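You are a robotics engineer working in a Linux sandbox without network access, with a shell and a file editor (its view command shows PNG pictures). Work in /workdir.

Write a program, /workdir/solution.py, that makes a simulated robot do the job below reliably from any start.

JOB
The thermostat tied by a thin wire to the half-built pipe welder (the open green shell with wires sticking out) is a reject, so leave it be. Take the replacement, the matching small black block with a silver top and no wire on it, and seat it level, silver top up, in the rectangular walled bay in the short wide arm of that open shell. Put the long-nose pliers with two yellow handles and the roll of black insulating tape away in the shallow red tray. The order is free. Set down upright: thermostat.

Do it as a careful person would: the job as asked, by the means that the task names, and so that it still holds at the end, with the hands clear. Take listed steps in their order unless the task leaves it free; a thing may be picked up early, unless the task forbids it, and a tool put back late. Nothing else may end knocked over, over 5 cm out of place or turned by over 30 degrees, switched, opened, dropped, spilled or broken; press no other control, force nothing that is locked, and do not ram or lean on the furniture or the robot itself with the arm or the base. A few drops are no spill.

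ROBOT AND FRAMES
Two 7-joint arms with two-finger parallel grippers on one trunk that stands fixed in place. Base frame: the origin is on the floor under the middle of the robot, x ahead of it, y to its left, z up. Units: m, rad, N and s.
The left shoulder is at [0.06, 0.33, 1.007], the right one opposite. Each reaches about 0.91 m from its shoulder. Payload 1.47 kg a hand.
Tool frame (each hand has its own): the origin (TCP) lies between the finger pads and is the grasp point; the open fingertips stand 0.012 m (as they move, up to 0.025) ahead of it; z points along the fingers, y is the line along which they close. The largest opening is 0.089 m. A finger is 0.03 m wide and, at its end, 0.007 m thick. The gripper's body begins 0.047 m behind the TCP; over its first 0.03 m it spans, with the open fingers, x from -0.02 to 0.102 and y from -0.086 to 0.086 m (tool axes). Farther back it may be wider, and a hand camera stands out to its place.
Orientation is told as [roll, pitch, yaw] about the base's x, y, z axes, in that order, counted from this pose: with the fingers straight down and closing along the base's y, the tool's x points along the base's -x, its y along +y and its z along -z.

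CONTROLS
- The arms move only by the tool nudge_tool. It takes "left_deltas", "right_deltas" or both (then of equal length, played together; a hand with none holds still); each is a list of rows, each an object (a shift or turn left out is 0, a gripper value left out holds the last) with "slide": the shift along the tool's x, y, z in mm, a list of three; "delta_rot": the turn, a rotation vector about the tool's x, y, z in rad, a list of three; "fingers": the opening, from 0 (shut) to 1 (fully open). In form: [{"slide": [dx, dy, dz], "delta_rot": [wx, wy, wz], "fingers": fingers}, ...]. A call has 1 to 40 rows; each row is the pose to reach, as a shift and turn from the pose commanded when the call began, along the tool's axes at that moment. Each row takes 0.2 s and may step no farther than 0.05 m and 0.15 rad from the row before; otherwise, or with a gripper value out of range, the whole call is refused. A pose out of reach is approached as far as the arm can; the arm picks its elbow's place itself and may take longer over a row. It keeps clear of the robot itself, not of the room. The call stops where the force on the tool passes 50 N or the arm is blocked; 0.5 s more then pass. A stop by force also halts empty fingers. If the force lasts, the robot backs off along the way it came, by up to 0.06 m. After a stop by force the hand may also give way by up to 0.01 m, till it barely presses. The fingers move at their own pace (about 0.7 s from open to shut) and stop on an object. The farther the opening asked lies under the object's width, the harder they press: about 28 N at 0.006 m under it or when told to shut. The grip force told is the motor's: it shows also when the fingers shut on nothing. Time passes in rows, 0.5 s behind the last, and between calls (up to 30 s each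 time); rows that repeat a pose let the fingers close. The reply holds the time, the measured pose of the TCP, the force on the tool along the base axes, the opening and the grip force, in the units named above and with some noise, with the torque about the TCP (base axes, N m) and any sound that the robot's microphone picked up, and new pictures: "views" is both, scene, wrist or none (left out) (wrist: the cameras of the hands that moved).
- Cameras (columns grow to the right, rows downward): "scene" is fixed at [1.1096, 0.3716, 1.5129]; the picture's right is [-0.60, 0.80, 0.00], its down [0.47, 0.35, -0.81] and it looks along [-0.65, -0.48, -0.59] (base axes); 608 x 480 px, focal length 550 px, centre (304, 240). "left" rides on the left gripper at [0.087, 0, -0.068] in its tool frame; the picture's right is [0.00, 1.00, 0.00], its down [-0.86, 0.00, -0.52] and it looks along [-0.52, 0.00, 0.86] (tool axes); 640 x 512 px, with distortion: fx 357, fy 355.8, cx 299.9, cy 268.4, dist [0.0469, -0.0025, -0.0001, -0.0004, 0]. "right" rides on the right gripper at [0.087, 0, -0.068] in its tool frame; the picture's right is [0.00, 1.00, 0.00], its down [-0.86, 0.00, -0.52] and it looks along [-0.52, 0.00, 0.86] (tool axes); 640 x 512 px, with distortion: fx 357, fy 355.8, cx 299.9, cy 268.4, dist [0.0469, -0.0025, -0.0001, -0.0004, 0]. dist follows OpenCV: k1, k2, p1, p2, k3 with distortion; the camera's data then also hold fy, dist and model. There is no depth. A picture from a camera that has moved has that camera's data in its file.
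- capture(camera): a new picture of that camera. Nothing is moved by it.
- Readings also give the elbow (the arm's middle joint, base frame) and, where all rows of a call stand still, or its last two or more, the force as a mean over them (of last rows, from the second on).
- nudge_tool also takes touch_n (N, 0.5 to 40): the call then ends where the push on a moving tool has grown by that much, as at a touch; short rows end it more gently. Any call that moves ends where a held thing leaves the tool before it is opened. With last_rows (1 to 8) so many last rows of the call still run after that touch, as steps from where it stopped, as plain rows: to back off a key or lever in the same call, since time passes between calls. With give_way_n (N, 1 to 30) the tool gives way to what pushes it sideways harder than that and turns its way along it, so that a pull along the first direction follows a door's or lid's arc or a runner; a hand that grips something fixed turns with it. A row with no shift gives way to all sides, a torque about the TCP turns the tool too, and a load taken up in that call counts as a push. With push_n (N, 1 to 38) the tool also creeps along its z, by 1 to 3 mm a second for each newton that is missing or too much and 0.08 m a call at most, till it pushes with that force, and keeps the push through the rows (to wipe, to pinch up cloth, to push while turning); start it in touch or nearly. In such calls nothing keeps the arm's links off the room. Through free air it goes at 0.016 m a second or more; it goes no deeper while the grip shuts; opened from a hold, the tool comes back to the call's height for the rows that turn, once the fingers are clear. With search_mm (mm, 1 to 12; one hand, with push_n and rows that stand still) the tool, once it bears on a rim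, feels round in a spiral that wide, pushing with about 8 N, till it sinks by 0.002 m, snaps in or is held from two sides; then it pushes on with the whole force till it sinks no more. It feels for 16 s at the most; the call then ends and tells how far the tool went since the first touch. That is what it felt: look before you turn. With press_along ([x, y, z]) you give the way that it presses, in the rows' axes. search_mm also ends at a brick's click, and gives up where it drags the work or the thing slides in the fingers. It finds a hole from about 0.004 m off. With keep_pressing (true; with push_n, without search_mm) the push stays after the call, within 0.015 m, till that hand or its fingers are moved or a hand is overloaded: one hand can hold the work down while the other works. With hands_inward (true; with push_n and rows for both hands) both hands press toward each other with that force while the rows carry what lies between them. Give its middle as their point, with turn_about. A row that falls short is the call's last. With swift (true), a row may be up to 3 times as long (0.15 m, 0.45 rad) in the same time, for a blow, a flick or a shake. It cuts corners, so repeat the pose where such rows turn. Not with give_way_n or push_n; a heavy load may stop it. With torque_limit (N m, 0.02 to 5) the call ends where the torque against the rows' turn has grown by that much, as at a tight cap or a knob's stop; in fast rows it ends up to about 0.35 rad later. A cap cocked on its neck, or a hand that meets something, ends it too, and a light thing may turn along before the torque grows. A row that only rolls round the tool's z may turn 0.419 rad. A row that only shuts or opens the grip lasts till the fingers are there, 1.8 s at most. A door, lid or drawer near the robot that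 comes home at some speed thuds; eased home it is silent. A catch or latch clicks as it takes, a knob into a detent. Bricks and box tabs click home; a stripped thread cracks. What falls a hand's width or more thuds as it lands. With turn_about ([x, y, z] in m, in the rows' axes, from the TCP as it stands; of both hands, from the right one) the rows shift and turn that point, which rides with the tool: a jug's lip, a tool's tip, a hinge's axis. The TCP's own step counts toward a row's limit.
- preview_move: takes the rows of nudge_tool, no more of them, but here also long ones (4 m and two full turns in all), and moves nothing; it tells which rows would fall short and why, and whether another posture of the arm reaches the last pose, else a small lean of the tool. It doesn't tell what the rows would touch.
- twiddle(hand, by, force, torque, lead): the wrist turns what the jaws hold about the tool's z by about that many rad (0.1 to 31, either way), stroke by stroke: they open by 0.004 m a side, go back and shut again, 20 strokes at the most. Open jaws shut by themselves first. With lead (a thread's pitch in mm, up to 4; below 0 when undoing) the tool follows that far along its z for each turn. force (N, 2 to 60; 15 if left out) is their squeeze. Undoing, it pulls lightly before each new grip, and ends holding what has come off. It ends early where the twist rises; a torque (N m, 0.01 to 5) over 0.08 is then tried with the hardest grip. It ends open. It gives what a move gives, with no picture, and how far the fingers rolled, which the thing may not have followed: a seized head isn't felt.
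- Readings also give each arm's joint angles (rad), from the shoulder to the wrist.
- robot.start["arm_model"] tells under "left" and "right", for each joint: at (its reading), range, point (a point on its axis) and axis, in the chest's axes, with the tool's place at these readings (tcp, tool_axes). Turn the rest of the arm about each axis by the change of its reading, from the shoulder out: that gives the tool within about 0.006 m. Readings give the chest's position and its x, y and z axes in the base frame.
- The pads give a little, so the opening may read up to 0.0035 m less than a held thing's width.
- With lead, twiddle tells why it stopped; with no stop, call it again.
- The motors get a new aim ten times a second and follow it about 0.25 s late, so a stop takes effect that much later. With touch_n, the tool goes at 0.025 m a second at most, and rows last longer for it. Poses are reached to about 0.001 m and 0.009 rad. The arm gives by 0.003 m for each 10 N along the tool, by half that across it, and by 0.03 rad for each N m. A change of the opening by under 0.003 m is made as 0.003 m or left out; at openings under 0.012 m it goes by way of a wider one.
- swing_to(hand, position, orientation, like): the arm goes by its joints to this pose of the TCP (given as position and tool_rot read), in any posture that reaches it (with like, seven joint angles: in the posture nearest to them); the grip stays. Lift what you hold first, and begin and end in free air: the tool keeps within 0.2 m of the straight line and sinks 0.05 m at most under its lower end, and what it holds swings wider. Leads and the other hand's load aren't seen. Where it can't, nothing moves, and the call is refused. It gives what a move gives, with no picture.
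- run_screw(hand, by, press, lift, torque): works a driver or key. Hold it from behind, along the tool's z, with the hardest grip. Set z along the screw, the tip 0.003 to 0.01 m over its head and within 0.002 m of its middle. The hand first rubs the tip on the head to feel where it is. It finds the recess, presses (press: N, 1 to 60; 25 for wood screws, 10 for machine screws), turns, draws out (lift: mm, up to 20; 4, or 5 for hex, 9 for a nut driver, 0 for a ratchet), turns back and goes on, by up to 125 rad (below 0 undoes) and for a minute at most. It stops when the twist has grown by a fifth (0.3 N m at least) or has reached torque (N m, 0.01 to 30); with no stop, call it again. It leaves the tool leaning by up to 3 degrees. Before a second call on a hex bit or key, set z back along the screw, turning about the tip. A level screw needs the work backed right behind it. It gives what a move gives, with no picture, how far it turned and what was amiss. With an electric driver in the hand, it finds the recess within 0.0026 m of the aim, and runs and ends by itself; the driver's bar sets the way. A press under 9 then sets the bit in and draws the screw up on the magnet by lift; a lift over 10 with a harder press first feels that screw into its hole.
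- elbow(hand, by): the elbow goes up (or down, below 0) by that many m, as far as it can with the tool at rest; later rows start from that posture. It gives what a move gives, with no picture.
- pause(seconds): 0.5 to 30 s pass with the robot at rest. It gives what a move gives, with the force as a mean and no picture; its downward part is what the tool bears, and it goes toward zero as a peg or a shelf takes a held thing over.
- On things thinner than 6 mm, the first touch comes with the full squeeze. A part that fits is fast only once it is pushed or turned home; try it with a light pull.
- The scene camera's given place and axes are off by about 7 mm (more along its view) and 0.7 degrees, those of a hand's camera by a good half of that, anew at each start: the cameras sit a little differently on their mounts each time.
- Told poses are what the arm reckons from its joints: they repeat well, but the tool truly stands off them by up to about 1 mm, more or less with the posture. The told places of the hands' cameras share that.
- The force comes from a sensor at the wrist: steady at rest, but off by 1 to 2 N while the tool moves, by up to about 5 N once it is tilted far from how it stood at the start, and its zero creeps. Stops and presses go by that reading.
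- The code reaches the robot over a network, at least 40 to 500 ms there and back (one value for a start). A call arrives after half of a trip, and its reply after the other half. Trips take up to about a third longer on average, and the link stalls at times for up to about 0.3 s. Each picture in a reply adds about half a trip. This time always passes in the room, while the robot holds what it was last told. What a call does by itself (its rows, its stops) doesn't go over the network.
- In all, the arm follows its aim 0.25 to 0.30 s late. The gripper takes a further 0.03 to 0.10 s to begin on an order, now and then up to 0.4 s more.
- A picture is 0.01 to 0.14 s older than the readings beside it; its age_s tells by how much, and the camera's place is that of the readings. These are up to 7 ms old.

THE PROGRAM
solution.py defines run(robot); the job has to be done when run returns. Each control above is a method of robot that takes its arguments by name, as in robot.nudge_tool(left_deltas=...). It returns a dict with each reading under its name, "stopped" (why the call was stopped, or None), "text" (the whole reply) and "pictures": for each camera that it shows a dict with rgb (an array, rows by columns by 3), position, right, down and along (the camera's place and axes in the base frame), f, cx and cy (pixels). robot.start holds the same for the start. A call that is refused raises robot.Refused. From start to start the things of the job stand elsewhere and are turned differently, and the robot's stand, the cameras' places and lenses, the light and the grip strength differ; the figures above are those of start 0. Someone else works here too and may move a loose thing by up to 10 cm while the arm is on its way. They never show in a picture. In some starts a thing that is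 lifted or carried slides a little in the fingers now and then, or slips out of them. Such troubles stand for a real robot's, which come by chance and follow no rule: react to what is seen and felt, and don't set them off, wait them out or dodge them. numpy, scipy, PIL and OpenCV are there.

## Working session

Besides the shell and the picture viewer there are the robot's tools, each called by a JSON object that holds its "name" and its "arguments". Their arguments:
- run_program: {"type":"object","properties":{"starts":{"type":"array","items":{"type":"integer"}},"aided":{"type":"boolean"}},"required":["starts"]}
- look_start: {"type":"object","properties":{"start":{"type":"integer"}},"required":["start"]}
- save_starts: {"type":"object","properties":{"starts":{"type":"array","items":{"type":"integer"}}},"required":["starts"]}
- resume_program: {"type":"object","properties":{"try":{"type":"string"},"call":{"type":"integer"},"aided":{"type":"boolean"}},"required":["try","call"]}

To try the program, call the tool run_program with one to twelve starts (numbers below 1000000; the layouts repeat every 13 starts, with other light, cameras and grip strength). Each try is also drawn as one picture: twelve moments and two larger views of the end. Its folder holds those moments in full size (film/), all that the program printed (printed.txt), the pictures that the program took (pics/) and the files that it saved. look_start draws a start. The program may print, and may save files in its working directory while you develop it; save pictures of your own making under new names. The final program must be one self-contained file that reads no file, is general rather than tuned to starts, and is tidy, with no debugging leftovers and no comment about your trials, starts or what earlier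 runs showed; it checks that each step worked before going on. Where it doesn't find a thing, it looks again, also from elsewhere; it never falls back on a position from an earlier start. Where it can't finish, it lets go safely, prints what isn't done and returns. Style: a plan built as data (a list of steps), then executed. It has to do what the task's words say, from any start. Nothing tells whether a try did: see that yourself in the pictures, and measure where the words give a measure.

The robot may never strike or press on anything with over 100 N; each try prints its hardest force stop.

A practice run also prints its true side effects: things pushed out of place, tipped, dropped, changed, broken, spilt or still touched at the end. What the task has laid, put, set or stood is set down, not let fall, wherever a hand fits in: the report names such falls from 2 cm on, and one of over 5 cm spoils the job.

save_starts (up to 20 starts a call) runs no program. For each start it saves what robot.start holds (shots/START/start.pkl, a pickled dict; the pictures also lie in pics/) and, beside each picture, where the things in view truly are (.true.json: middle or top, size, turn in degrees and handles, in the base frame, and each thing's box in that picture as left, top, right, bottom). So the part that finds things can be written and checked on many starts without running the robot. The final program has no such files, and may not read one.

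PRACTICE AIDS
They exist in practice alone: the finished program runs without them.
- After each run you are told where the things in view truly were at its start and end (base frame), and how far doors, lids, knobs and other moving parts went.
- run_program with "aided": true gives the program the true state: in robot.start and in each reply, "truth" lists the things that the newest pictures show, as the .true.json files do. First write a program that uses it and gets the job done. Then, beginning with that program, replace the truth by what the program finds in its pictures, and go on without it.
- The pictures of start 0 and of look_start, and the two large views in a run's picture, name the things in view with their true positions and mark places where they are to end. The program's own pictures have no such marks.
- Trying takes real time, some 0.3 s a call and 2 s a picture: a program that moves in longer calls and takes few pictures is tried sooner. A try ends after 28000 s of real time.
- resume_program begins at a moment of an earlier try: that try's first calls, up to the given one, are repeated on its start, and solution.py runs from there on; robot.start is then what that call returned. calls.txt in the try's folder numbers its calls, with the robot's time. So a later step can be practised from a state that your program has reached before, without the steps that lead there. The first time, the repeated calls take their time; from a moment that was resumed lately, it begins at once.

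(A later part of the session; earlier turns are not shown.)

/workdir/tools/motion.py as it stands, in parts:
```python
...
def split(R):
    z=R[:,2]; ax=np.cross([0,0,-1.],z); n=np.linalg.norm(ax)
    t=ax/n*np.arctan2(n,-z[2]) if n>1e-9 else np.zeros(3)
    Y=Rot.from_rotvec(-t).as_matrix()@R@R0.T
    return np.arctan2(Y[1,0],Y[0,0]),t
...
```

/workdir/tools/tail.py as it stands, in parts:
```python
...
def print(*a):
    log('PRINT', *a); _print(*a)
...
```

View /workdir/view/a.png

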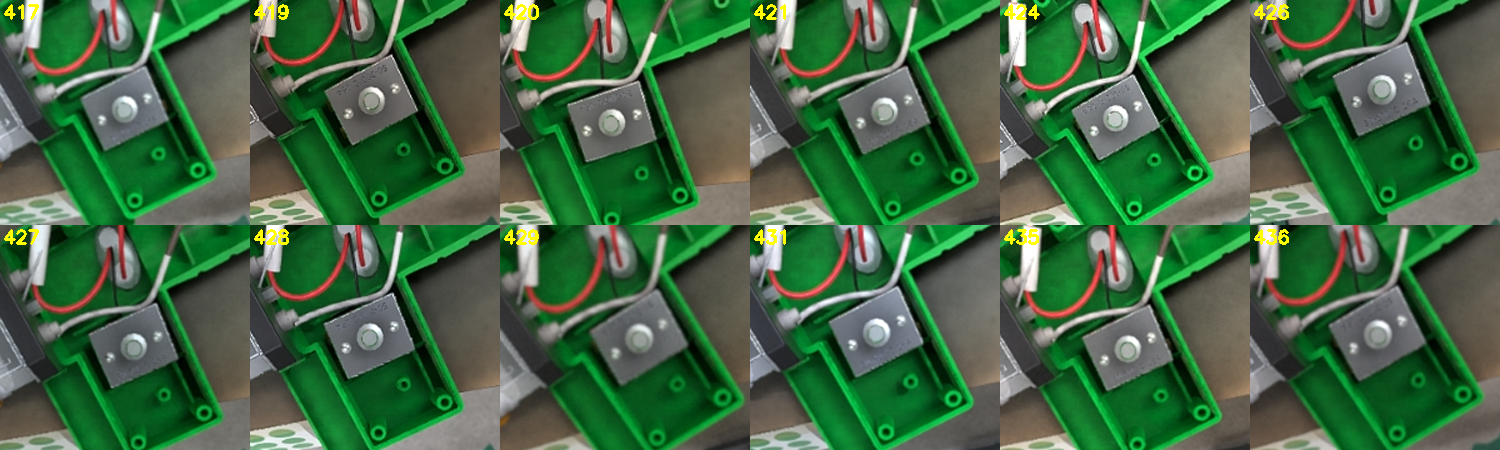

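{"name": "run_program", "arguments": {"starts": [438,451,441,444,449,440,443,448,439,437,442,447]}}

```text
start 438: the program ran to its end; ended at 502 s after 155 calls; force stops 0; side effects: none; picture: runs/044_start438/film.png
truly, at the start (base frame, m): spare thermostat middle [0.58, -0.03, 0.815], turned -165.0 degrees; thermostat bay of the half-built welder top [0.582, 0.229, 0.802], turned -73.0 degrees; long-nose pliers middle [0.642, -0.078, 0.805], turned -178.0 degrees; thermostat tray middle [0.778, -0.219, 0.82], turned -14.0 degrees; insulating tape middle [0.599, -0.28, 0.809], turned 18.0 degrees; cord brown core middle [0.611, 0.207, 0.822]; short red lamp lead middle [0.615, 0.247, 0.826]; black lamp link middle [0.605, 0.231, 0.813]; short lead sleeve middle [0.619, 0.255, 0.829], turned -23.0 degrees; half-built pipe welder middle [0.589, 0.222, 0.82], turned -73.0 degrees; rubber band middle [0.591, 0.295, 0.822]; long red lamp lead middle [0.652, 0.216, 0.825]; cord blue core middle [0.659, 0.197, 0.823]; bubble wrap middle [0.588, 0.322, 0.82], its own corners [[0.592, 0.369, 0.817], [0.612, 0.295, 0.827], [0.63, 0.283, 0.826], [0.6, 0.365, 0.809]], 44% lying open; splice sleeve middle [0.668, 0.213, 0.827], turned -23.0 degrees; thermostat capillary middle [0.653, 0.263, 0.823]
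truly, at the end (base frame, m): spare thermostat middle [0.581, 0.23, 0.817], turned 104.0 degrees; thermostat bay of the half-built welder top [0.582, 0.229, 0.802], turned -73.0 degrees; long-nose pliers middle [0.796, -0.176, 0.819], turned -116.0 degrees; thermostat tray middle [0.803, -0.178, 0.822], turned 5.0 degrees; insulating tape middle [0.77, -0.148, 0.818], turned 92.0 degrees; taped sheet of dot stickers middle [0.537, 0.41, 0.768], its own corners [[0.527, 0.43, 0.748], [0.527, 0.39, 0.748], [0.548, 0.39, 0.788], [0.548, 0.43, 0.788]], 53% lying open; bubble wrap middle [0.588, 0.322, 0.82], its own corners [[0.592, 0.369, 0.817], [0.612, 0.295, 0.827], [0.63, 0.283, 0.826], [0.6, 0.365, 0.809]], 44% lying open; rubber band middle [0.591, 0.295, 0.822]; half-built pipe welder middle [0.589, 0.222, 0.82], turned -73.0 degrees; taped sheet of dot stickers middle [0.532, 0.305, 0.754], its own corners [[0.518, 0.34, 0.72], [0.518, 0.27, 0.72], [0.548, 0.27, 0.788], [0.548, 0.34, 0.788]], 46% lying open; short lead sleeve middle [0.619, 0.255, 0.829], turned -23.0 degrees; short red lamp lead middle [0.615, 0.247, 0.826]; solder wire middle [0.694, 0.425, 0.82]; black lamp link middle [0.605, 0.231, 0.813]; thermostat capillary middle [0.653, 0.263, 0.823]; cord brown core middle [0.622, 0.207, 0.823]
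truly, parts that move: long-nose pliers moving arm turns from 0 (shut) to -14 (open) degrees: 0 at the start, -14 to 0 on the way, 0 at the end; finished welder dial turns from 0 (shut) to 240 (open) degrees: 0 at the start, 0 to 0 on the way, 0 at the end
put the insulating tape in the red tray: the tape has slid too far in the fingers; looking again
put the insulating tape in the red tray: the tape has slid too far in the fingers; looking again
put the insulating tape in the red tray: the tape has slid too far in the fingers; looking again
put the insulating tape in the red tray: the tape has slid too far in the fingers; looking again
done: seat the spare thermostat in the shell's bay
done: put the insulating tape in the red tray
done: put the long-nose pliers in the red tray

start 451: the program ran to its end; ended at 262 s after 86 calls; force stops 0; side effects: none; picture: runs/044_start451/film.png
truly, at the start (base frame, m): spare thermostat middle [0.58, -0.03, 0.815], turned -165.0 degrees; thermostat bay of the half-built welder top [0.582, 0.229, 0.802], turned -73.0 degrees; long-nose pliers middle [0.642, -0.078, 0.805], turned -178.0 degrees; thermostat tray middle [0.778, -0.219, 0.82], turned -14.0 degrees; insulating tape middle [0.599, -0.28, 0.809], turned 18.0 degrees; cord brown core middle [0.611, 0.207, 0.822]; short red lamp lead middle [0.615, 0.247, 0.826]; short lead sleeve middle [0.619, 0.255, 0.829], turned -23.0 degrees; half-built pipe welder middle [0.589, 0.222, 0.82], turned -73.0 degrees; long-nose pliers moving arm middle [0.615, -0.1, 0.805], turned to 0.0 degrees (shut 0.0, open -14.0); rubber band middle [0.591, 0.295, 0.822]; long red lamp lead middle [0.652, 0.216, 0.825]; cord blue core middle [0.659, 0.197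, 0.823]; splice sleeve middle [0.668, 0.213, 0.827], turned -23.0 degrees; bubble wrap middle [0.588, 0.322, 0.82], its own corners [[0.592, 0.369, 0.817], [0.612, 0.295, 0.827], [0.63, 0.283, 0.826], [0.6, 0.365, 0.809]], 44% lying open; cord grommet middle [0.666, 0.106, 0.808], turned -76.0 degrees
truly, at the end (base frame, m): spare thermostat middle [0.581, 0.23, 0.817], turned 102.0 degrees; thermostat bay of the half-built welder top [0.582, 0.229, 0.802], turned -73.0 degrees; long-nose pliers middle [0.752, -0.21, 0.816], turned -157.0 degrees; thermostat tray middle [0.757, -0.212, 0.819], turned -31.0 degrees; insulating tape middle [0.78, -0.166, 0.818], turned 77.0 degrees; bubble wrap middle [0.594, 0.496, 0.813], its own corners [[0.598, 0.451, 0.819], [0.562, 0.519, 0.822], [0.555, 0.514, 0.808], [0.592, 0.451, 0.808]], 39% lying open; wrapped heating plate middle [0.595, 0.504, 0.811], turned 118.0 degrees; taped sheet of dot stickers middle [0.537, 0.41, 0.768], its own corners [[0.527, 0.43, 0.748], [0.527, 0.39, 0.748], [0.548, 0.39, 0.788], [0.548, 0.43, 0.788]], 53% lying open; bubble wrap middle [0.588, 0.322, 0.82], its own corners [[0.592, 0.369, 0.817], [0.612, 0.295, 0.827], [0.63, 0.283, 0.826], [0.6, 0.365, 0.809]], 44% lying open; steel stand foot middle [0.622, 0.423, 0.809], turned -63.0 degrees; rubber band middle [0.591, 0.295, 0.822]; wide sleeve middle [0.643, 0.394, 0.801], turned -33.0 degrees; half-built pipe welder middle [0.589, 0.222, 0.82], turned -73.0 degrees; taped sheet of dot stickers middle [0.532, 0.305, 0.754], its own corners [[0.518, 0.34, 0.72], [0.518, 0.27, 0.72], [0.548, 0.27, 0.788], [0.548, 0.34, 0.788]], 46% lying open; short lead sleeve middle [0.619, 0.255, 0.829], turned -23.0 degrees; short red lamp lead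 middle [0.615, 0.247, 0.826]
truly, parts that move: long-nose pliers moving arm turns from 0 (shut) to -14 (open) degrees: 0 at the start, -14 to 0 on the way, -0.5 at the end; finished welder dial turns from 0 (shut) to 240 (open) degrees: 0 at the start, 0 to 0 on the way, 0 at the end
done: seat the spare thermostat in the shell's bay
done: put the insulating tape in the red tray
done: put the long-nose pliers in the red tray

start 441: the program ran to its end; ended at 301 s after 102 calls; force stops 0; side effects: none; picture: runs/044_start441/film.png
truly, at the start (base frame, m): spare thermostat middle [0.627, -0.084, 0.815], turned 163.0 degrees; thermostat bay of the half-built welder top [0.632, 0.229, 0.802], turned -73.0 degrees; long-nose pliers middle [0.684, -0.035, 0.805], turned -176.0 degrees; thermostat tray middle [0.835, -0.197, 0.821], turned 20.0 degrees; insulating tape middle [0.651, -0.21, 0.809], turned 38.0 degrees; long-nose pliers moving arm middle [0.658, -0.058, 0.805], turned to 0.0 degrees (shut 0.0, open -14.0); cord brown core middle [0.667, 0.21, 0.823]; short red lamp lead middle [0.665, 0.247, 0.826]; finished welder flex middle [0.755, -0.344, 0.808]; half-built pipe welder middle [0.639, 0.222, 0.82], turned -73.0 degrees; short lead sleeve middle [0.669, 0.255, 0.829], turned -23.0 degrees; rubber band middle [0.641, 0.295, 0.822]; bubble wrap middle [0.638, 0.322, 0.82], its own corners [[0.642, 0.369, 0.817], [0.662, 0.295, 0.827], [0.68, 0.283, 0.826], [0.65, 0.365, 0.809]], 44% lying open; long red lamp lead middle [0.704, 0.224, 0.826]
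truly, at the end (base frame, m): spare thermostat middle [0.631, 0.23, 0.817], turned 102.0 degrees; thermostat bay of the half-built welder top [0.632, 0.229, 0.802], turned -73.0 degrees; long-nose pliers middle [0.84, -0.186, 0.81], turned 146.0 degrees; thermostat tray middle [0.835, -0.196, 0.816], turned 20.0 degrees; insulating tape middle [0.829, -0.239, 0.823], turned -8.0 degrees; taped sheet of dot stickers middle [0.587, 0.41, 0.768], its own corners [[0.577, 0.43, 0.748], [0.577, 0.39, 0.748], [0.598, 0.39, 0.788], [0.598, 0.43, 0.788]], 53% lying open; bubble wrap middle [0.638, 0.322, 0.82], its own corners [[0.642, 0.369, 0.817], [0.662, 0.295, 0.827], [0.68, 0.283, 0.826], [0.65, 0.365, 0.809]], 44% lying open; rubber band middle [0.641, 0.295, 0.822]; taped sheet of dot stickers middle [0.582, 0.305, 0.754], its own corners [[0.568, 0.34, 0.72], [0.568, 0.27, 0.72], [0.598, 0.27, 0.788], [0.598, 0.34, 0.788]], 46% lying open; half-built pipe welder middle [0.639, 0.222, 0.82], turned -73.0 degrees; short lead sleeve middle [0.669, 0.255, 0.829], turned -23.0 degrees; short red lamp lead middle [0.665, 0.247, 0.826]; black lamp link middle [0.655, 0.231, 0.812]; solder wire middle [0.744, 0.425, 0.82]; thermostat capillary middle [0.703, 0.263, 0.823]; cord brown core middle [0.673, 0.209, 0.824]
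truly, parts that move: long-nose pliers moving arm turns from 0 (shut) to -14 (open) degrees: 0 at the start, -14 to 0 on the way, 0 at the end; finished welder dial turns from 0 (shut) to 240 (open) degrees: 0 at the start, 0 to 0 on the way, 0 at the end
put the long-nose pliers in the red tray: the right arm stopped in row 8 (right hand): the held thing left the tool; the commanded pose is now the measured one; looking again
done: seat the spare thermostat in the shell's bay
done: put the insulating tape in the red tray
done: put the long-nose pliers in the red tray

start 444: the program ran to its end; ended at 325 s after 116 calls; force stops 0; side effects: none; picture: runs/044_start444/film.png
truly, at the start (base frame, m): spare thermostat middle [0.532, 0.051, 0.815], turned -93.0 degrees; thermostat bay of the half-built welder top [0.532, 0.229, 0.802], turned -73.0 degrees; long-nose pliers middle [0.621, -0.08, 0.805], turned 180.0 degrees; thermostat tray middle [0.707, -0.197, 0.817], turned -20.0 degrees; insulating tape middle [0.569, -0.4, 0.809], turned -118.0 degrees; cord brown core middle [0.561, 0.207, 0.822]; short red lamp lead middle [0.565, 0.247, 0.826]; short lead sleeve middle [0.569, 0.255, 0.829], turned -23.0 degrees; half-built pipe welder middle [0.539, 0.222, 0.82], turned -73.0 degrees; rubber band middle [0.541, 0.295, 0.822]; long red lamp lead middle [0.602, 0.216, 0.825]; cord blue core middle [0.609, 0.197, 0.823]; long-nose pliers moving arm middle [0.593, -0.101, 0.805], turned to 0.0 degrees (shut 0.0, open -14.0); splice sleeve middle [0.618, 0.213, 0.827], turned -23.0 degrees; finished welder flex middle [0.65, -0.339, 0.806]; bubble wrap middle [0.538, 0.322, 0.82], its own corners [[0.542, 0.369, 0.817], [0.562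, 0.295, 0.827], [0.58, 0.283, 0.826], [0.55, 0.365, 0.809]], 44% lying open
truly, at the end (base frame, m): spare thermostat middle [0.532, 0.228, 0.817], turned -77.0 degrees; thermostat bay of the half-built welder top [0.532, 0.229, 0.802], turned -73.0 degrees; long-nose pliers middle [0.71, -0.193, 0.814], turned -135.0 degrees; thermostat tray middle [0.705, -0.196, 0.817], turned -22.0 degrees; insulating tape middle [0.709, -0.148, 0.815], turned -80.0 degrees; rubber band middle [0.536, 0.521, 0.814]; bubble wrap middle [0.544, 0.497, 0.813], its own corners [[0.548, 0.451, 0.819], [0.512, 0.519, 0.822], [0.505, 0.514, 0.808], [0.542, 0.451, 0.808]], 39% lying open; wrapped heating plate middle [0.545, 0.504, 0.811], turned 118.0 degrees; bubble wrap middle [0.538, 0.322, 0.82], its own corners [[0.542, 0.369, 0.817], [0.562, 0.295, 0.827], [0.58, 0.283, 0.826], [0.55, 0.365, 0.809]], 44% lying open; steel stand foot middle [0.572, 0.423, 0.809], turned -63.0 degrees; taped sheet of dot stickers middle [0.487, 0.41, 0.768], its own corners [[0.477, 0.43, 0.748], [0.477, 0.39, 0.748], [0.498, 0.39, 0.788], [0.498, 0.43, 0.788]], 53% lying open; rubber band middle [0.541, 0.295, 0.822]; wide sleeve middle [0.593, 0.394, 0.801], turned -33.0 degrees; flat heat sink middle [0.6, 0.535, 0.808], turned 45.0 degrees; flat heat sink middle [0.618, 0.458, 0.808], turned 36.0 degrees; half-built pipe welder middle [0.539, 0.222, 0.82], turned -73.0 degrees
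truly, parts that move: long-nose pliers moving arm turns from 0 (shut) to -14 (open) degrees: 0 at the start, -14 to 0 on the way, 0 at the end; finished welder dial turns from 0 (shut) to 240 (open) degrees: 0 at the start, 0 to 0 on the way, 0 at the end; wire stripping pliers moving arm turns from 0 (shut) to -9 (open) degrees: 0 at the start, 0 to 0 on the way, 0 at the end
seat the spare thermostat in the shell's bay: the fingers did not close on the thermostat; looking again
put the long-nose pliers in the red tray: the pair of pliers is sliding out of the fingers; looking again
put the long-nose pliers in the red tray: the pair of pliers is sliding out of the fingers; looking again
done: seat the spare thermostat in the shell's bay
done: put the insulating tape in the red tray
done: put the long-nose pliers in the red tray

start 449: the program ran to its end; ended at 267 s after 91 calls; force stops 0; side effects: none; picture: runs/044_start449/film.png
truly, at the start (base frame, m): spare thermostat middle [0.633, -0.05, 0.815], turned 75.0 degrees; thermostat bay of the half-built welder top [0.582, 0.179, 0.802], turned -73.0 degrees; long-nose pliers middle [0.731, -0.138, 0.805], turned -4.0 degrees; thermostat tray middle [0.768, -0.224, 0.817], turned -92.0 degrees; insulating tape middle [0.602, -0.255, 0.809], turned -144.0 degrees; cord brown core middle [0.611, 0.157, 0.822]; half-built pipe welder middle [0.589, 0.172, 0.82], turned -73.0 degrees; short red lamp lead middle [0.614, 0.197, 0.826]; black lamp link middle [0.605, 0.181, 0.813]; rubber band middle [0.591, 0.245, 0.822]; short lead sleeve middle [0.619, 0.205, 0.829], turned -23.0 degrees; bubble wrap middle [0.588, 0.272, 0.82], its own corners [[0.592, 0.319, 0.817], [0.612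, 0.245, 0.827], [0.63, 0.233, 0.826], [0.6, 0.315, 0.809]], 44% lying open; finished welder flex middle [0.705, -0.397, 0.805]; long red lamp lead middle [0.652, 0.166, 0.825]; cord blue core middle [0.659, 0.147, 0.823]; taped sheet of dot stickers middle [0.532, 0.255, 0.754], its own corners [[0.518, 0.29, 0.72], [0.518, 0.22, 0.72], [0.548, 0.22, 0.788], [0.548, 0.29, 0.788]], 46% lying open
truly, at the end (base frame, m): spare thermostat middle [0.582, 0.179, 0.817], turned 104.0 degrees; thermostat bay of the half-built welder top [0.582, 0.179, 0.802], turned -73.0 degrees; long-nose pliers middle [0.773, -0.243, 0.809], turned 29.0 degrees; thermostat tray middle [0.767, -0.222, 0.815], turned -91.0 degrees; insulating tape middle [0.729, -0.201, 0.813], turned 154.0 degrees; taped sheet of dot stickers middle [0.537, 0.36, 0.768], its own corners [[0.527, 0.38, 0.748], [0.527, 0.34, 0.748], [0.548, 0.34, 0.788], [0.548, 0.38, 0.788]], 53% lying open; steel stand foot middle [0.622, 0.373, 0.809], turned -63.0 degrees; bubble wrap middle [0.588, 0.272, 0.82], its own corners [[0.592, 0.319, 0.817], [0.612, 0.245, 0.827], [0.63, 0.233, 0.826], [0.6, 0.315, 0.809]], 44% lying open; rubber band middle [0.591, 0.245, 0.822]; flat heat sink middle [0.668, 0.408, 0.808], turned 36.0 degrees; wide sleeve middle [0.643, 0.344, 0.801], turned -33.0 degrees; smoothing paddle middle [0.666, 0.424, 0.82], turned 44.0 degrees; solder wire middle [0.694, 0.375, 0.82]; bossed heat sink middle [0.683, 0.374, 0.809], turned 45.0 degrees; taped sheet of dot stickers middle [0.532, 0.255, 0.754], its own corners [[0.518, 0.29, 0.72], [0.518, 0.22, 0.72], [0.548, 0.22, 0.788], [0.548, 0.29, 0.788]], 46% lying open; half-built pipe welder middle [0.589, 0.172, 0.82], turned -73.0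 degrees
truly, parts that move: long-nose pliers moving arm turns from 0 (shut) to -14 (open) degrees: 0 at the start, -14 to 0 on the way, 0 at the end
done: seat the spare thermostat in the shell's bay
done: put the insulating tape in the red tray
done: put the long-nose pliers in the red tray

start 440: the program ran to its end; ended at 267 s after 94 calls; force stops 0; side effects: none; picture: runs/044_start440/film.png
truly, at the start (base frame, m): spare thermostat middle [0.637, 0.009, 0.815], turned -112.0 degrees; thermostat bay of the half-built welder top [0.632, 0.229, 0.802], turned -73.0 degrees; long-nose pliers middle [0.738, -0.078, 0.805], turned -176.0 degrees; thermostat tray middle [0.819, -0.166, 0.817], turned -90.0 degrees; insulating tape middle [0.912, -0.502, 0.811], turned 15.0 degrees; cord brown core middle [0.661, 0.207, 0.822]; half-built pipe welder middle [0.639, 0.222, 0.82], turned -73.0 degrees; short red lamp lead middle [0.664, 0.248, 0.826]; rubber band middle [0.641, 0.295, 0.822]; short lead sleeve middle [0.669, 0.255, 0.829], turned -23.0 degrees
truly, at the end (base frame, m): spare thermostat middle [0.631, 0.228, 0.817], turned -77.0 degrees; thermostat bay of the half-built welder top [0.632, 0.229, 0.802], turned -73.0 degrees; long-nose pliers middle [0.814, -0.154, 0.809], turned -148.0 degrees; thermostat tray middle [0.819, -0.167, 0.815], turned -90.0 degrees; insulating tape middle [0.864, -0.184, 0.813], turned -2.0 degrees; bubble wrap middle [0.644, 0.497, 0.813], its own corners [[0.648, 0.451, 0.819], [0.612, 0.519, 0.822], [0.605, 0.514, 0.808], [0.642, 0.451, 0.808]], 39% lying open; taped sheet of dot stickers middle [0.587, 0.411, 0.768], its own corners [[0.577, 0.431, 0.748], [0.577, 0.391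, 0.748], [0.598, 0.391, 0.788], [0.598, 0.431, 0.788]], 53% lying open; wrapped heating plate middle [0.645, 0.504, 0.811], turned 118.0 degrees; bubble wrap middle [0.638, 0.322, 0.82], its own corners [[0.642, 0.369, 0.817], [0.662, 0.295, 0.827], [0.68, 0.283, 0.826], [0.65, 0.365, 0.809]], 44% lying open; rubber band middle [0.641, 0.295, 0.822]; steel stand foot middle [0.672, 0.423, 0.809], turned -63.0 degrees; taped sheet of dot stickers middle [0.582, 0.305, 0.754], its own corners [[0.568, 0.34, 0.72], [0.568, 0.27, 0.72], [0.598, 0.27, 0.788], [0.598, 0.34, 0.788]], 46% lying open; half-built pipe welder middle [0.639, 0.222, 0.82], turned -73.0 degrees; wide sleeve middle [0.693, 0.394, 0.801], turned -33.0 degrees; flat heat sink middle [0.7, 0.536, 0.808], turned 45.0 degrees; short lead sleeve middle [0.669, 0.255, 0.829], turned -23.0 degrees
truly, parts that move: long-nose pliers moving arm turns from 0 (shut) to -14 (open) degrees: 0 at the start, -14 to 0 on the way, 0 at the end; finished welder dial turns from 0 (shut) to 240 (open) degrees: 0 at the start, 0 to 0 on the way, 0 at the end; wire stripping pliers moving arm turns from 0 (shut) to -9 (open) degrees: 0 at the start, 0 to 0 on the way, 0 at the end
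put the long-nose pliers in the red tray: the pair of pliers is sliding out of the fingers; looking again
done: seat the spare thermostat in the shell's bay
done: put the insulating tape in the red tray
done: put the long-nose pliers in the red tray

start 443: the program ran to its end; ended at 250 s after 78 calls; force stops 0; side effects: none; picture: runs/044_start443/film.png
truly, at the start (base frame, m): spare thermostat middle [0.586, -0.013, 0.815], turned 55.0 degrees; thermostat bay of the half-built welder top [0.582, 0.229, 0.802], turned -73.0 degrees; long-nose pliers middle [0.642, -0.078, 0.805], turned -178.0 degrees; thermostat tray middle [0.8, -0.188, 0.818], turned -1.0 degrees; insulating tape middle [0.721, -0.316, 0.813], turned 125.0 degrees; long-nose pliers moving arm middle [0.615, -0.1, 0.805], turned to 0.0 degrees (shut 0.0, open -14.0); cord brown core middle [0.611, 0.207, 0.822]; finished welder flex middle [0.703, -0.347, 0.806]; short red lamp lead middle [0.615, 0.247, 0.826]; short lead sleeve middle [0.619, 0.255, 0.829], turned -23.0 degrees; half-built pipe welder middle [0.589, 0.222, 0.82], turned -73.0 degrees; rubber band middle [0.591, 0.295, 0.822]; long red lamp lead middle [0.652, 0.216, 0.825]; cord blue core middle [0.659, 0.197, 0.823]; cord grommet middle [0.666, 0.106, 0.808], turned -76.0 degrees; splice sleeve middle [0.668, 0.213, 0.827], turned -23.0 degrees
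truly, at the end (base frame, m): spare thermostat middle [0.581, 0.228, 0.817], turned -76.0 degrees; thermostat bay of the half-built welder top [0.582, 0.229, 0.802], turned -73.0 degrees; long-nose pliers middle [0.797, -0.188, 0.814], turned -126.0 degrees; thermostat tray middle [0.802, -0.191, 0.818], turned -2.0 degrees; insulating tape middle [0.787, -0.149, 0.815], turned 122.0 degrees; bubble wrap middle [0.594, 0.496, 0.813], its own corners [[0.598, 0.451, 0.819], [0.562, 0.519, 0.822], [0.555, 0.514, 0.808], [0.592, 0.451, 0.808]], 39% lying open; taped sheet of dot stickers middle [0.537, 0.41, 0.768], its own corners [[0.527, 0.43, 0.748], [0.527, 0.39, 0.748], [0.548, 0.39, 0.788], [0.548, 0.43, 0.788]], 53% lying open; bubble wrap middle [0.588, 0.322, 0.82], its own corners [[0.592, 0.369, 0.817], [0.612, 0.295, 0.827], [0.63, 0.283, 0.826], [0.6, 0.365, 0.809]], 44% lying open; steel stand foot middle [0.622, 0.423, 0.809], turned -63.0 degrees; rubber band middle [0.591, 0.295, 0.822]; wide sleeve middle [0.643, 0.394, 0.801], turned -33.0 degrees; half-built pipe welder middle [0.589, 0.222, 0.82], turned -73.0 degrees; taped sheet of dot stickers middle [0.532, 0.305, 0.754], its own corners [[0.518, 0.34, 0.72], [0.518, 0.27, 0.72], [0.548, 0.27, 0.788], [0.548, 0.34, 0.788]], 46% lying open; flat heat sink middle [0.668, 0.458, 0.808], turned 36.0 degrees; short lead sleeve middle [0.619, 0.255, 0.829], turned -23.0 degrees; short red lamp lead middle [0.615, 0.247, 0.826]
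truly, parts that move: long-nose pliers moving arm turns from 0 (shut) to -14 (open) degrees: 0 at the start, -14 to 0 on the way, 0 at the end
done: seat the spare thermostat in the shell's bay
done: put the insulating tape in the red tray
done: put the long-nose pliers in the red tray

start 448: the program ran to its end; ended at 274 s after 79 calls; force stops 0; side effects: none; picture: runs/044_start448/film.png
truly, at the start (base frame, m): spare thermostat middle [0.521, 0.041, 0.815], turned 55.0 degrees; thermostat bay of the half-built welder top [0.532, 0.229, 0.802], turned -73.0 degrees; long-nose pliers middle [0.592, -0.078, 0.805], turned -178.0 degrees; thermostat tray middle [0.763, -0.188, 0.819], turned 2.0 degrees; insulating tape middle [0.541, -0.158, 0.809], turned 4.0 degrees; cord brown core middle [0.561, 0.207, 0.822]; black lamp link middle [0.555, 0.231, 0.813]; short red lamp lead middle [0.565, 0.247, 0.826]; short lead sleeve middle [0.569, 0.255, 0.829], turned -23.0 degrees; long red lamp lead middle [0.602, 0.216, 0.825]; cord blue core middle [0.609, 0.197, 0.823]; half-built pipe welder middle [0.539, 0.222, 0.82], turned -73.0 degrees; splice sleeve middle [0.618, 0.213, 0.827], turned -23.0 degrees; rubber band middle [0.541, 0.295, 0.822]; cord grommet middle [0.616, 0.106, 0.808], turned -76.0 degrees; thermostat capillary middle [0.603, 0.263, 0.823]
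truly, at the end (base frame, m): spare thermostat middle [0.532, 0.228, 0.817], turned -78.0 degrees; thermostat bay of the half-built welder top [0.532, 0.229, 0.802], turned -73.0 degrees; long-nose pliers middle [0.752, -0.186, 0.815], turned -124.0 degrees; thermostat tray middle [0.757, -0.192, 0.819], turned -1.0 degrees; insulating tape middle [0.738, -0.15, 0.818], turned -62.0 degrees; bubble wrap middle [0.544, 0.497, 0.813], its own corners [[0.548, 0.451, 0.819], [0.512, 0.519, 0.822], [0.505, 0.514, 0.808], [0.542, 0.451, 0.808]], 39% lying open; wrapped heating plate middle [0.545, 0.504, 0.811], turned 118.0 degrees; bubble wrap middle [0.538, 0.322, 0.82], its own corners [[0.542, 0.369, 0.817], [0.562, 0.295, 0.827], [0.58, 0.283, 0.826], [0.55, 0.365, 0.809]], 44% lying open; steel stand foot middle [0.572, 0.423, 0.809], turned -63.0 degrees; taped sheet of dot stickers middle [0.487, 0.41, 0.768], its own corners [[0.477, 0.43, 0.748], [0.477, 0.39, 0.748], [0.498, 0.39, 0.788], [0.498, 0.43, 0.788]], 53% lying open; rubber band middle [0.541, 0.295, 0.822]; wide sleeve middle [0.593, 0.394, 0.801], turned -33.0 degrees; flat heat sink middle [0.618, 0.458, 0.808], turned 36.0 degrees; half-built pipe welder middle [0.539, 0.222, 0.82], turned -73.0 degrees; smoothing paddle middle [0.616, 0.474, 0.82], turned 44.0 degrees; solder wire middle [0.644, 0.425, 0.82]
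truly, parts that move: long-nose pliers moving arm turns from 0 (shut) to -14 (open) degrees: 0 at the start, -14 to 0 on the way, 0 at the end; wire stripping pliers moving arm turns from 0 (shut) to -9 (open) degrees: 0 at the start, 0 to 0 on the way, 0 at the end; finished welder dial turns from 0 (shut) to 240 (open) degrees: 0 at the start, 0 to 0 on the way, 0 at the end
put the insulating tape in the red tray: the tape is no longer where it was; looking again
done: seat the spare thermostat in the shell's bay
done: put the insulating tape in the red tray
done: put the long-nose pliers in the red tray

start 439: the program ran to its end; ended at 302 s after 95 calls; force stops 0; side effects: none; picture: runs/044_start439/film.png
truly, at the start (base frame, m): spare thermostat middle [0.657, 0.002, 0.815], turned -28.0 degrees; thermostat bay of the half-built welder top [0.632, 0.229, 0.802], turned -73.0 degrees; long-nose pliers middle [0.746, -0.066, 0.805], turned 174.0 degrees; thermostat tray middle [0.849, -0.18, 0.819], turned 104.0 degrees; insulating tape middle [0.63, -0.216, 0.809], turned 73.0 degrees; cord brown core middle [0.661, 0.207, 0.822]; short red lamp lead middle [0.665, 0.247, 0.826]; half-built pipe welder middle [0.639, 0.222, 0.82], turned -73.0 degrees; short lead sleeve middle [0.669, 0.255, 0.829], turned -23.0 degrees; rubber band middle [0.641, 0.295, 0.822]
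truly, at the end (base frame, m): spare thermostat middle [0.632, 0.228, 0.817], turned -79.0 degrees; thermostat bay of the half-built welder top [0.632, 0.229, 0.802], turned -73.0 degrees; long-nose pliers middle [0.84, -0.16, 0.81], turned -141.0 degrees; thermostat tray middle [0.848, -0.181, 0.817], turned 105.0 degrees; insulating tape middle [0.895, -0.181, 0.815], turned 57.0 degrees; taped sheet of dot stickers middle [0.587, 0.41, 0.768], its own corners [[0.577, 0.43, 0.748], [0.577, 0.39, 0.748], [0.598, 0.39, 0.788], [0.598, 0.43, 0.788]], 53% lying open; bubble wrap middle [0.638, 0.322, 0.82], its own corners [[0.642, 0.369, 0.817], [0.662, 0.295, 0.827], [0.68, 0.283, 0.826], [0.65, 0.365, 0.809]], 44% lying open; rubber band middle [0.641, 0.295, 0.822]; taped sheet of dot stickers middle [0.582, 0.305, 0.754], its own corners [[0.568, 0.34, 0.72], [0.568, 0.27, 0.72], [0.598, 0.27, 0.788], [0.598, 0.34, 0.788]], 46% lying open; half-built pipe welder middle [0.639, 0.221, 0.82], turned -73.0 degrees; short lead sleeve middle [0.669, 0.255, 0.829], turned -23.0 degrees; short red lamp lead middle [0.665, 0.247, 0.826]; black lamp link middle [0.656, 0.231, 0.814]; solder wire middle [0.744, 0.425, 0.82]; thermostat capillary middle [0.703, 0.263, 0.823]; cord brown core middle [0.672, 0.207, 0.823]
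truly, parts that move: long-nose pliers moving arm turns from 0 (shut) to -14 (open) degrees: 0 at the start, -14 to 0 on the way, 0 at the end; finished welder dial turns from 0 (shut) to 240 (open) degrees: 0 at the start, 0 to 0 on the way, 0 at the end
put the insulating tape in the red tray: the tape has slid too far in the fingers; looking again
done: seat the spare thermostat in the shell's bay
done: put the insulating tape in the red tray
done: put the long-nose pliers in the red tray

start 437: the program ran to its end; ended at 298 s after 100 calls; force stops 0; side effects: none; picture: runs/044_start437/film.png
truly, at the start (base frame, m): spare thermostat middle [0.578, -0.063, 0.815], turned 166.0 degrees; thermostat bay of the half-built welder top [0.582, 0.179, 0.802], turned -73.0 degrees; long-nose pliers middle [0.642, -0.128, 0.805], turned -178.0 degrees; thermostat tray middle [0.779, -0.251, 0.819], turned -79.0 degrees; insulating tape middle [0.62, -0.349, 0.81], turned 102.0 degrees; cord brown core middle [0.611, 0.157, 0.822]; black lamp link middle [0.605, 0.181, 0.813]; short red lamp lead middle [0.614, 0.197, 0.826]; half-built pipe welder middle [0.589, 0.172, 0.82], turned -73.0 degrees; short lead sleeve middle [0.619, 0.205, 0.829], turned -23.0 degrees; rubber band middle [0.591, 0.245, 0.822]; long red lamp lead middle [0.652, 0.166, 0.825]; cord blue core middle [0.659, 0.147, 0.823]; splice sleeve middle [0.668, 0.163, 0.827], turned -23.0 degrees; bubble wrap middle [0.588, 0.272, 0.82], its own corners [[0.592, 0.319, 0.817], [0.612, 0.245, 0.827], [0.63, 0.233, 0.826], [0.6, 0.315, 0.809]], 44% lying open; cord grommet middle [0.666, 0.056, 0.808], turned -76.0 degrees
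truly, at the end (base frame, m): spare thermostat middle [0.581, 0.18, 0.817], turned 103.0 degrees; thermostat bay of the half-built welder top [0.582, 0.179, 0.802], turned -73.0 degrees; long-nose pliers middle [0.78, -0.255, 0.809], turned 164.0 degrees; thermostat tray middle [0.776, -0.252, 0.815], turned -76.0 degrees; insulating tape middle [0.808, -0.227, 0.814], turned 84.0 degrees; bubble wrap middle [0.594, 0.446, 0.813], its own corners [[0.598, 0.401, 0.819], [0.562, 0.469, 0.822], [0.555, 0.464, 0.808], [0.592, 0.401, 0.808]], 39% lying open; wrapped heating plate middle [0.595, 0.454, 0.811], turned 118.0 degrees; taped sheet of dot stickers middle [0.537, 0.36, 0.768], its own corners [[0.527, 0.38, 0.748], [0.527, 0.34, 0.748], [0.548, 0.34, 0.788], [0.548, 0.38, 0.788]], 53% lying open; steel stand foot middle [0.622, 0.373, 0.809], turned -63.0 degrees; bubble wrap middle [0.588, 0.272, 0.82], its own corners [[0.592, 0.319, 0.817], [0.612, 0.245, 0.827], [0.63, 0.233, 0.826], [0.6, 0.315, 0.809]], 44% lying open; flat heat sink middle [0.65, 0.485, 0.808], turned 45.0 degrees; bare heating plate middle [0.615, 0.6, 0.809], turned -4.0 degrees; rubber band middle [0.591, 0.245, 0.822]; flat heat sink middle [0.668, 0.408, 0.808], turned 36.0 degrees; wide sleeve middle [0.643, 0.344, 0.801], turned -33.0 degrees; smoothing paddle middle [0.666, 0.424, 0.82], turned 44.0 degrees
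truly, parts that move: long-nose pliers moving arm turns from 0 (shut) to -14 (open) degrees: 0 at the start, -14 to 0 on the way, 0 at the end; finished welder dial turns from 0 (shut) to 240 (open) degrees: 0 at the start, 0 to 0 on the way, 0 at the end
seat the spare thermostat in the shell's bay: the fingers did not close on the thermostat; looking again
put the insulating tape in the red tray: the tape has slid too far in the fingers; looking again
done: seat the spare thermostat in the shell's bay
done: put the insulating tape in the red tray
done: put the long-nose pliers in the red tray

start 442: the program ran to its end; ended at 324 s after 121 calls; force stops 0; side effects: none; picture: runs/044_start442/film.png
truly, at the start (base frame, m): spare thermostat middle [0.547, -0.009, 0.815], turned 158.0 degrees; thermostat bay of the half-built welder top [0.532, 0.179, 0.802], turned -73.0 degrees; long-nose pliers middle [0.569, -0.096, 0.805], turned -162.0 degrees; thermostat tray middle [0.74, -0.25, 0.822], turned -75.0 degrees; insulating tape middle [0.558, -0.48, 0.809], turned -174.0 degrees; long-nose pliers moving arm middle [0.549, -0.125, 0.805], turned to 0.0 degrees (shut 0.0, open -14.0); finished welder flex middle [0.656, -0.392, 0.808]; cord brown core middle [0.561, 0.157, 0.822]; short red lamp lead middle [0.564, 0.197, 0.826]; short lead sleeve middle [0.569, 0.205, 0.829], turned -23.0 degrees; half-built pipe welder middle [0.539, 0.172, 0.82], turned -73.0 degrees; rubber band middle [0.541, 0.245, 0.822]
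truly, at the end (base frame, m): spare thermostat middle [0.531, 0.179, 0.817], turned 104.0 degrees; thermostat bay of the half-built welder top [0.532, 0.179, 0.802], turned -73.0 degrees; long-nose pliers middle [0.737, -0.226, 0.81], turned -144.0 degrees; thermostat tray middle [0.747, -0.259, 0.817], turned -76.0 degrees; insulating tape middle [0.788, -0.259, 0.816], turned 169.0 degrees; bubble wrap middle [0.544, 0.447, 0.813], its own corners [[0.548, 0.401, 0.819], [0.512, 0.469, 0.822], [0.505, 0.464, 0.808], [0.542, 0.401, 0.808]], 39% lying open; wrapped heating plate middle [0.545, 0.454, 0.811], turned 118.0 degrees; steel stand foot middle [0.572, 0.373, 0.809], turned -63.0 degrees; taped sheet of dot stickers middle [0.487, 0.36, 0.768], its own corners [[0.477, 0.38, 0.748], [0.477, 0.34, 0.748], [0.498, 0.34, 0.788], [0.498, 0.38, 0.788]], 53% lying open; flat heat sink middle [0.6, 0.485, 0.808], turned 45.0 degrees; bubble wrap middle [0.538, 0.272, 0.82], its own corners [[0.542, 0.319, 0.817], [0.562, 0.245, 0.827], [0.58, 0.233, 0.826], [0.55, 0.315, 0.809]], 44% lying open; flat heat sink middle [0.618, 0.408, 0.808], turned 36.0 degrees; bare heating plate middle [0.565, 0.6, 0.809], turned -4.0 degrees; smoothing paddle middle [0.616, 0.424, 0.82], turned 44.0 degrees; wide sleeve middle [0.593, 0.344, 0.801], turned -33.0 degrees; rubber band middle [0.541, 0.245, 0.822]
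truly, parts that move: long-nose pliers moving arm turns from 0 (shut) to -14 (open) degrees: 0 at the start, -14 to 0 on the way, 0 at the end; finished welder dial turns from 0 (shut) to 240 (open) degrees: 0 at the start, 0 to 0 on the way, 0 at the end
seat the spare thermostat in the shell's bay: the fingers did not close on the thermostat; looking again
done: seat the spare thermostat in the shell's bay
done: put the insulating tape in the red tray
done: put the long-nose pliers in the red tray

start 447: the program ran to its end; ended at 280 s after 91 calls; force stops 0; side effects: none; picture: runs/044_start447/film.png
truly, at the start (base frame, m): spare thermostat middle [0.547, -0.008, 0.815], turned -51.0 degrees; thermostat bay of the half-built welder top [0.532, 0.229, 0.802], turned -73.0 degrees; long-nose pliers middle [0.592, -0.078, 0.805], turned -178.0 degrees; thermostat tray middle [0.718, -0.172, 0.817], turned -91.0 degrees; insulating tape middle [0.563, -0.238, 0.809], turned -92.0 degrees; long-nose pliers moving arm middle [0.565, -0.1, 0.805], turned to 0.0 degrees (shut 0.0, open -14.0); finished welder flex middle [0.655, -0.346, 0.805]; cord brown core middle [0.561, 0.207, 0.822]; short red lamp lead middle [0.565, 0.247, 0.826]; short lead sleeve middle [0.569, 0.255, 0.829], turned -23.0 degrees; half-built pipe welder middle [0.539, 0.222, 0.82], turned -73.0 degrees; long red lamp lead middle [0.602, 0.216, 0.825]; rubber band middle [0.541, 0.295, 0.822]; cord blue core middle [0.609, 0.197, 0.823]; splice sleeve middle [0.618, 0.213, 0.827], turned -23.0 degrees; cord grommet middle [0.616, 0.106, 0.808], turned -76.0 degrees
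truly, at the end (base frame, m): spare thermostat middle [0.531, 0.227, 0.817], turned -76.0 degrees; thermostat bay of the half-built welder top [0.532, 0.229, 0.802], turned -73.0 degrees; long-nose pliers middle [0.712, -0.153, 0.809], turned -154.0 degrees; thermostat tray middle [0.716, -0.17, 0.815], turned -93.0 degrees; insulating tape middle [0.758, -0.185, 0.813], turned -140.0 degrees; bubble wrap middle [0.544, 0.497, 0.813], its own corners [[0.548, 0.451, 0.819], [0.512, 0.519, 0.822], [0.505, 0.514, 0.808], [0.542, 0.451, 0.808]], 39% lying open; wrapped heating plate middle [0.545, 0.504, 0.811], turned 118.0 degrees; bubble wrap middle [0.538, 0.322, 0.82], its own corners [[0.542, 0.369, 0.817], [0.562, 0.295, 0.827], [0.58, 0.283, 0.826], [0.55, 0.365, 0.809]], 44% lying open; steel stand foot middle [0.572, 0.423, 0.809], turned -63.0 degrees; taped sheet of dot stickers middle [0.487, 0.41, 0.768], its own corners [[0.477, 0.43, 0.748], [0.477, 0.39, 0.748], [0.498, 0.39, 0.788], [0.498, 0.43, 0.788]], 53% lying open; rubber band middle [0.541, 0.295, 0.822]; wide sleeve middle [0.593, 0.394, 0.801], turned -33.0 degrees; flat heat sink middle [0.618, 0.458, 0.808], turned 36.0 degrees; half-built pipe welder middle [0.539, 0.222, 0.82], turned -73.0 degrees; smoothing paddle middle [0.616, 0.474, 0.82], turned 44.0 degrees; solder wire middle [0.644, 0.425, 0.82]
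truly, parts that move: long-nose pliers moving arm turns from 0 (shut) to -14 (open) degrees: 0 at the start, -14 to 0 on the way, 0 at the end
seat the spare thermostat in the shell's bay: the fingers did not close on the thermostat; looking again
done: seat the spare thermostat in the shell's bay
done: put the insulating tape in the red tray
done: put the long-nose pliers in the red tray
```

```bash
cd /workdir; python - <<'E'
import cv2,numpy as np,glob
rows=[]
for r in ['043_start417','044_start444','044_start437','044_start442','044_start447']:
    fs=sorted(glob.glob(f'runs/{r}/pics/*_left.png'))[3:9]
    ims=[]
    for f in fs:
        im=cv2.resize(cv2.imread(f),None,fx=.4,fy=.4,interpolation=cv2.INTER_AREA); cv2.putText(im,r[-3:]+' '+f.split('/')[-1][:3],(3,16),0,.5,(0,255,255),2); ims.append(im)
    rows.append(np.hstack(ims))
cv2.imwrite('view/a.png',np.vstack(rows))
E
```

```text
(no output)
```

View /workdir/view/a.png

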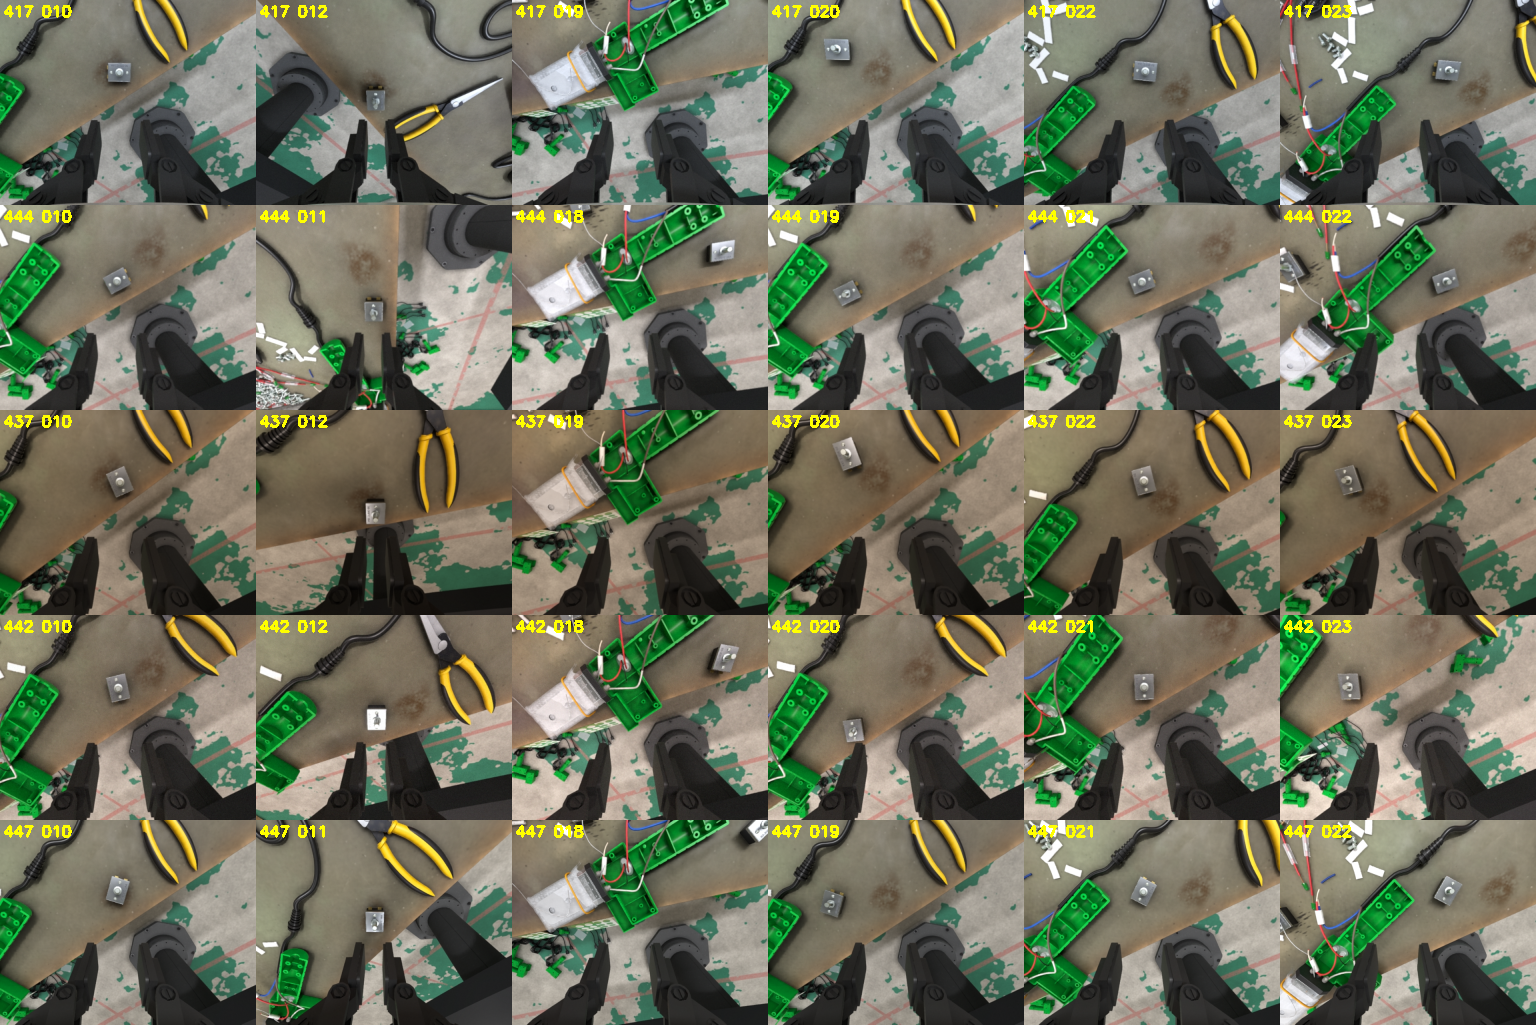

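View /workdir/runs/044_start438/film.png

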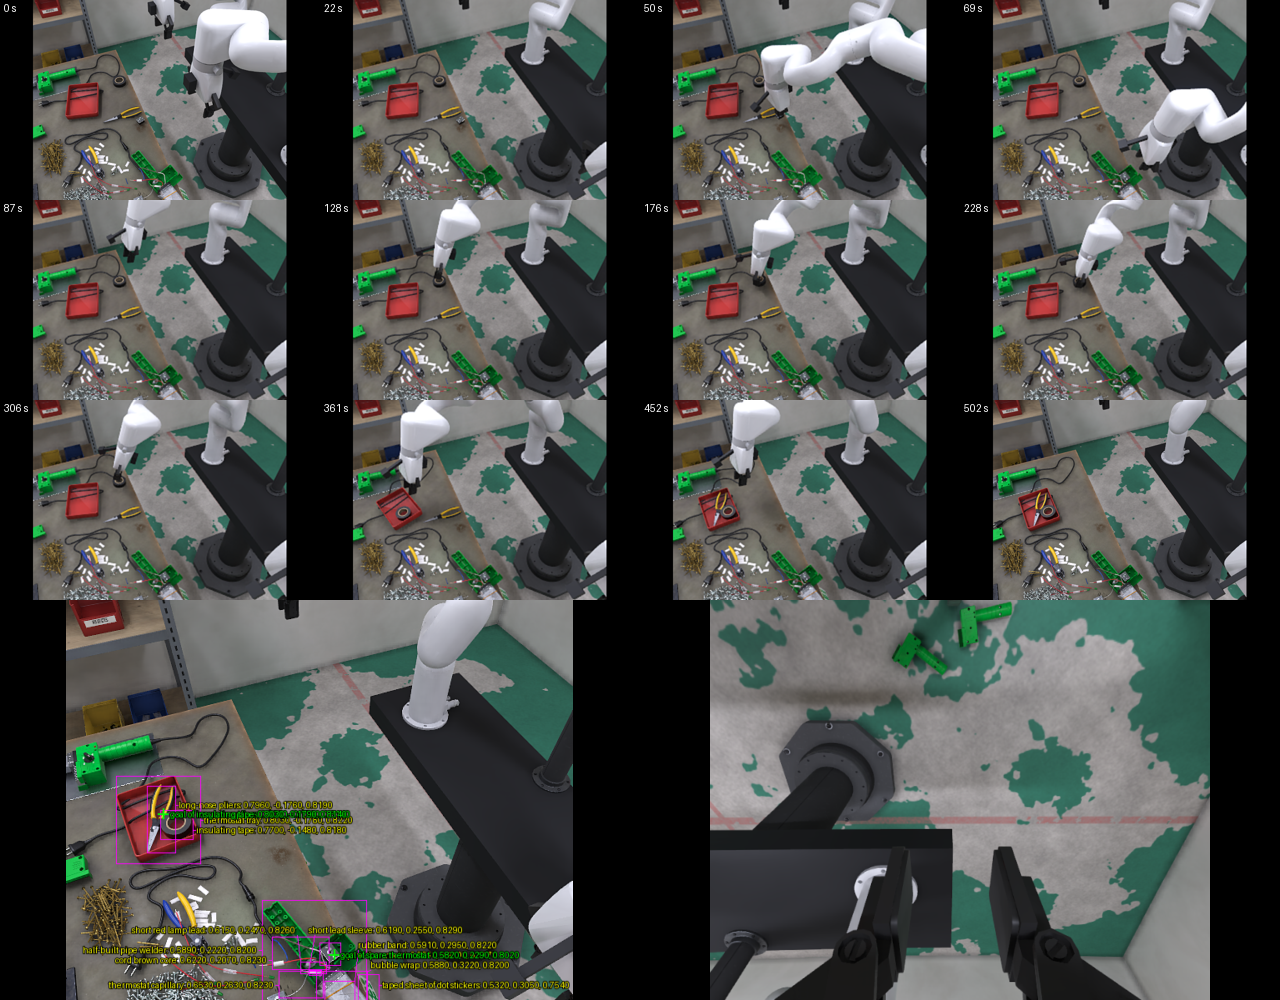

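```bash
cd /workdir; python - <<'E'
import cv2,numpy as np,glob
fs=sorted(glob.glob('runs/044_start438/pics/*_right.png'))
print([f.split('/')[-1][:3] for f in fs])
ims=[]
for f in fs[3:43]:
    im=cv2.resize(cv2.imread(f),None,fx=.3,fy=.3,interpolation=cv2.INTER_AREA); cv2.putText(im,f.split('/')[-1][:3],(3,16),0,.5,(0,255,255),2); ims.append(im)
cv2.imwrite('view/a.png',np.vstack([np.hstack(ims[i:i+8]) for i in range(0,40,8)]))
E
```

```text
['000', '003', '035', '036', '038', '043', '045', '046', '054', '055', '056', '057', '062', '063', '065', '072', '073', '074', '076', '081', '082', '084', '091', '092', '093', '094', '099', '100', '101', '108', '109', '110', '111', '116', '117', '122', '124', '126', '128', '130', '132', '133', '134', '135', '136', '138', '139', '144', '145', '149', '151', '154', '156', '157', '158', '164', '166', '170', '172', '174', '175', '176', '184', '185', '186', '187', '188', '189']
```

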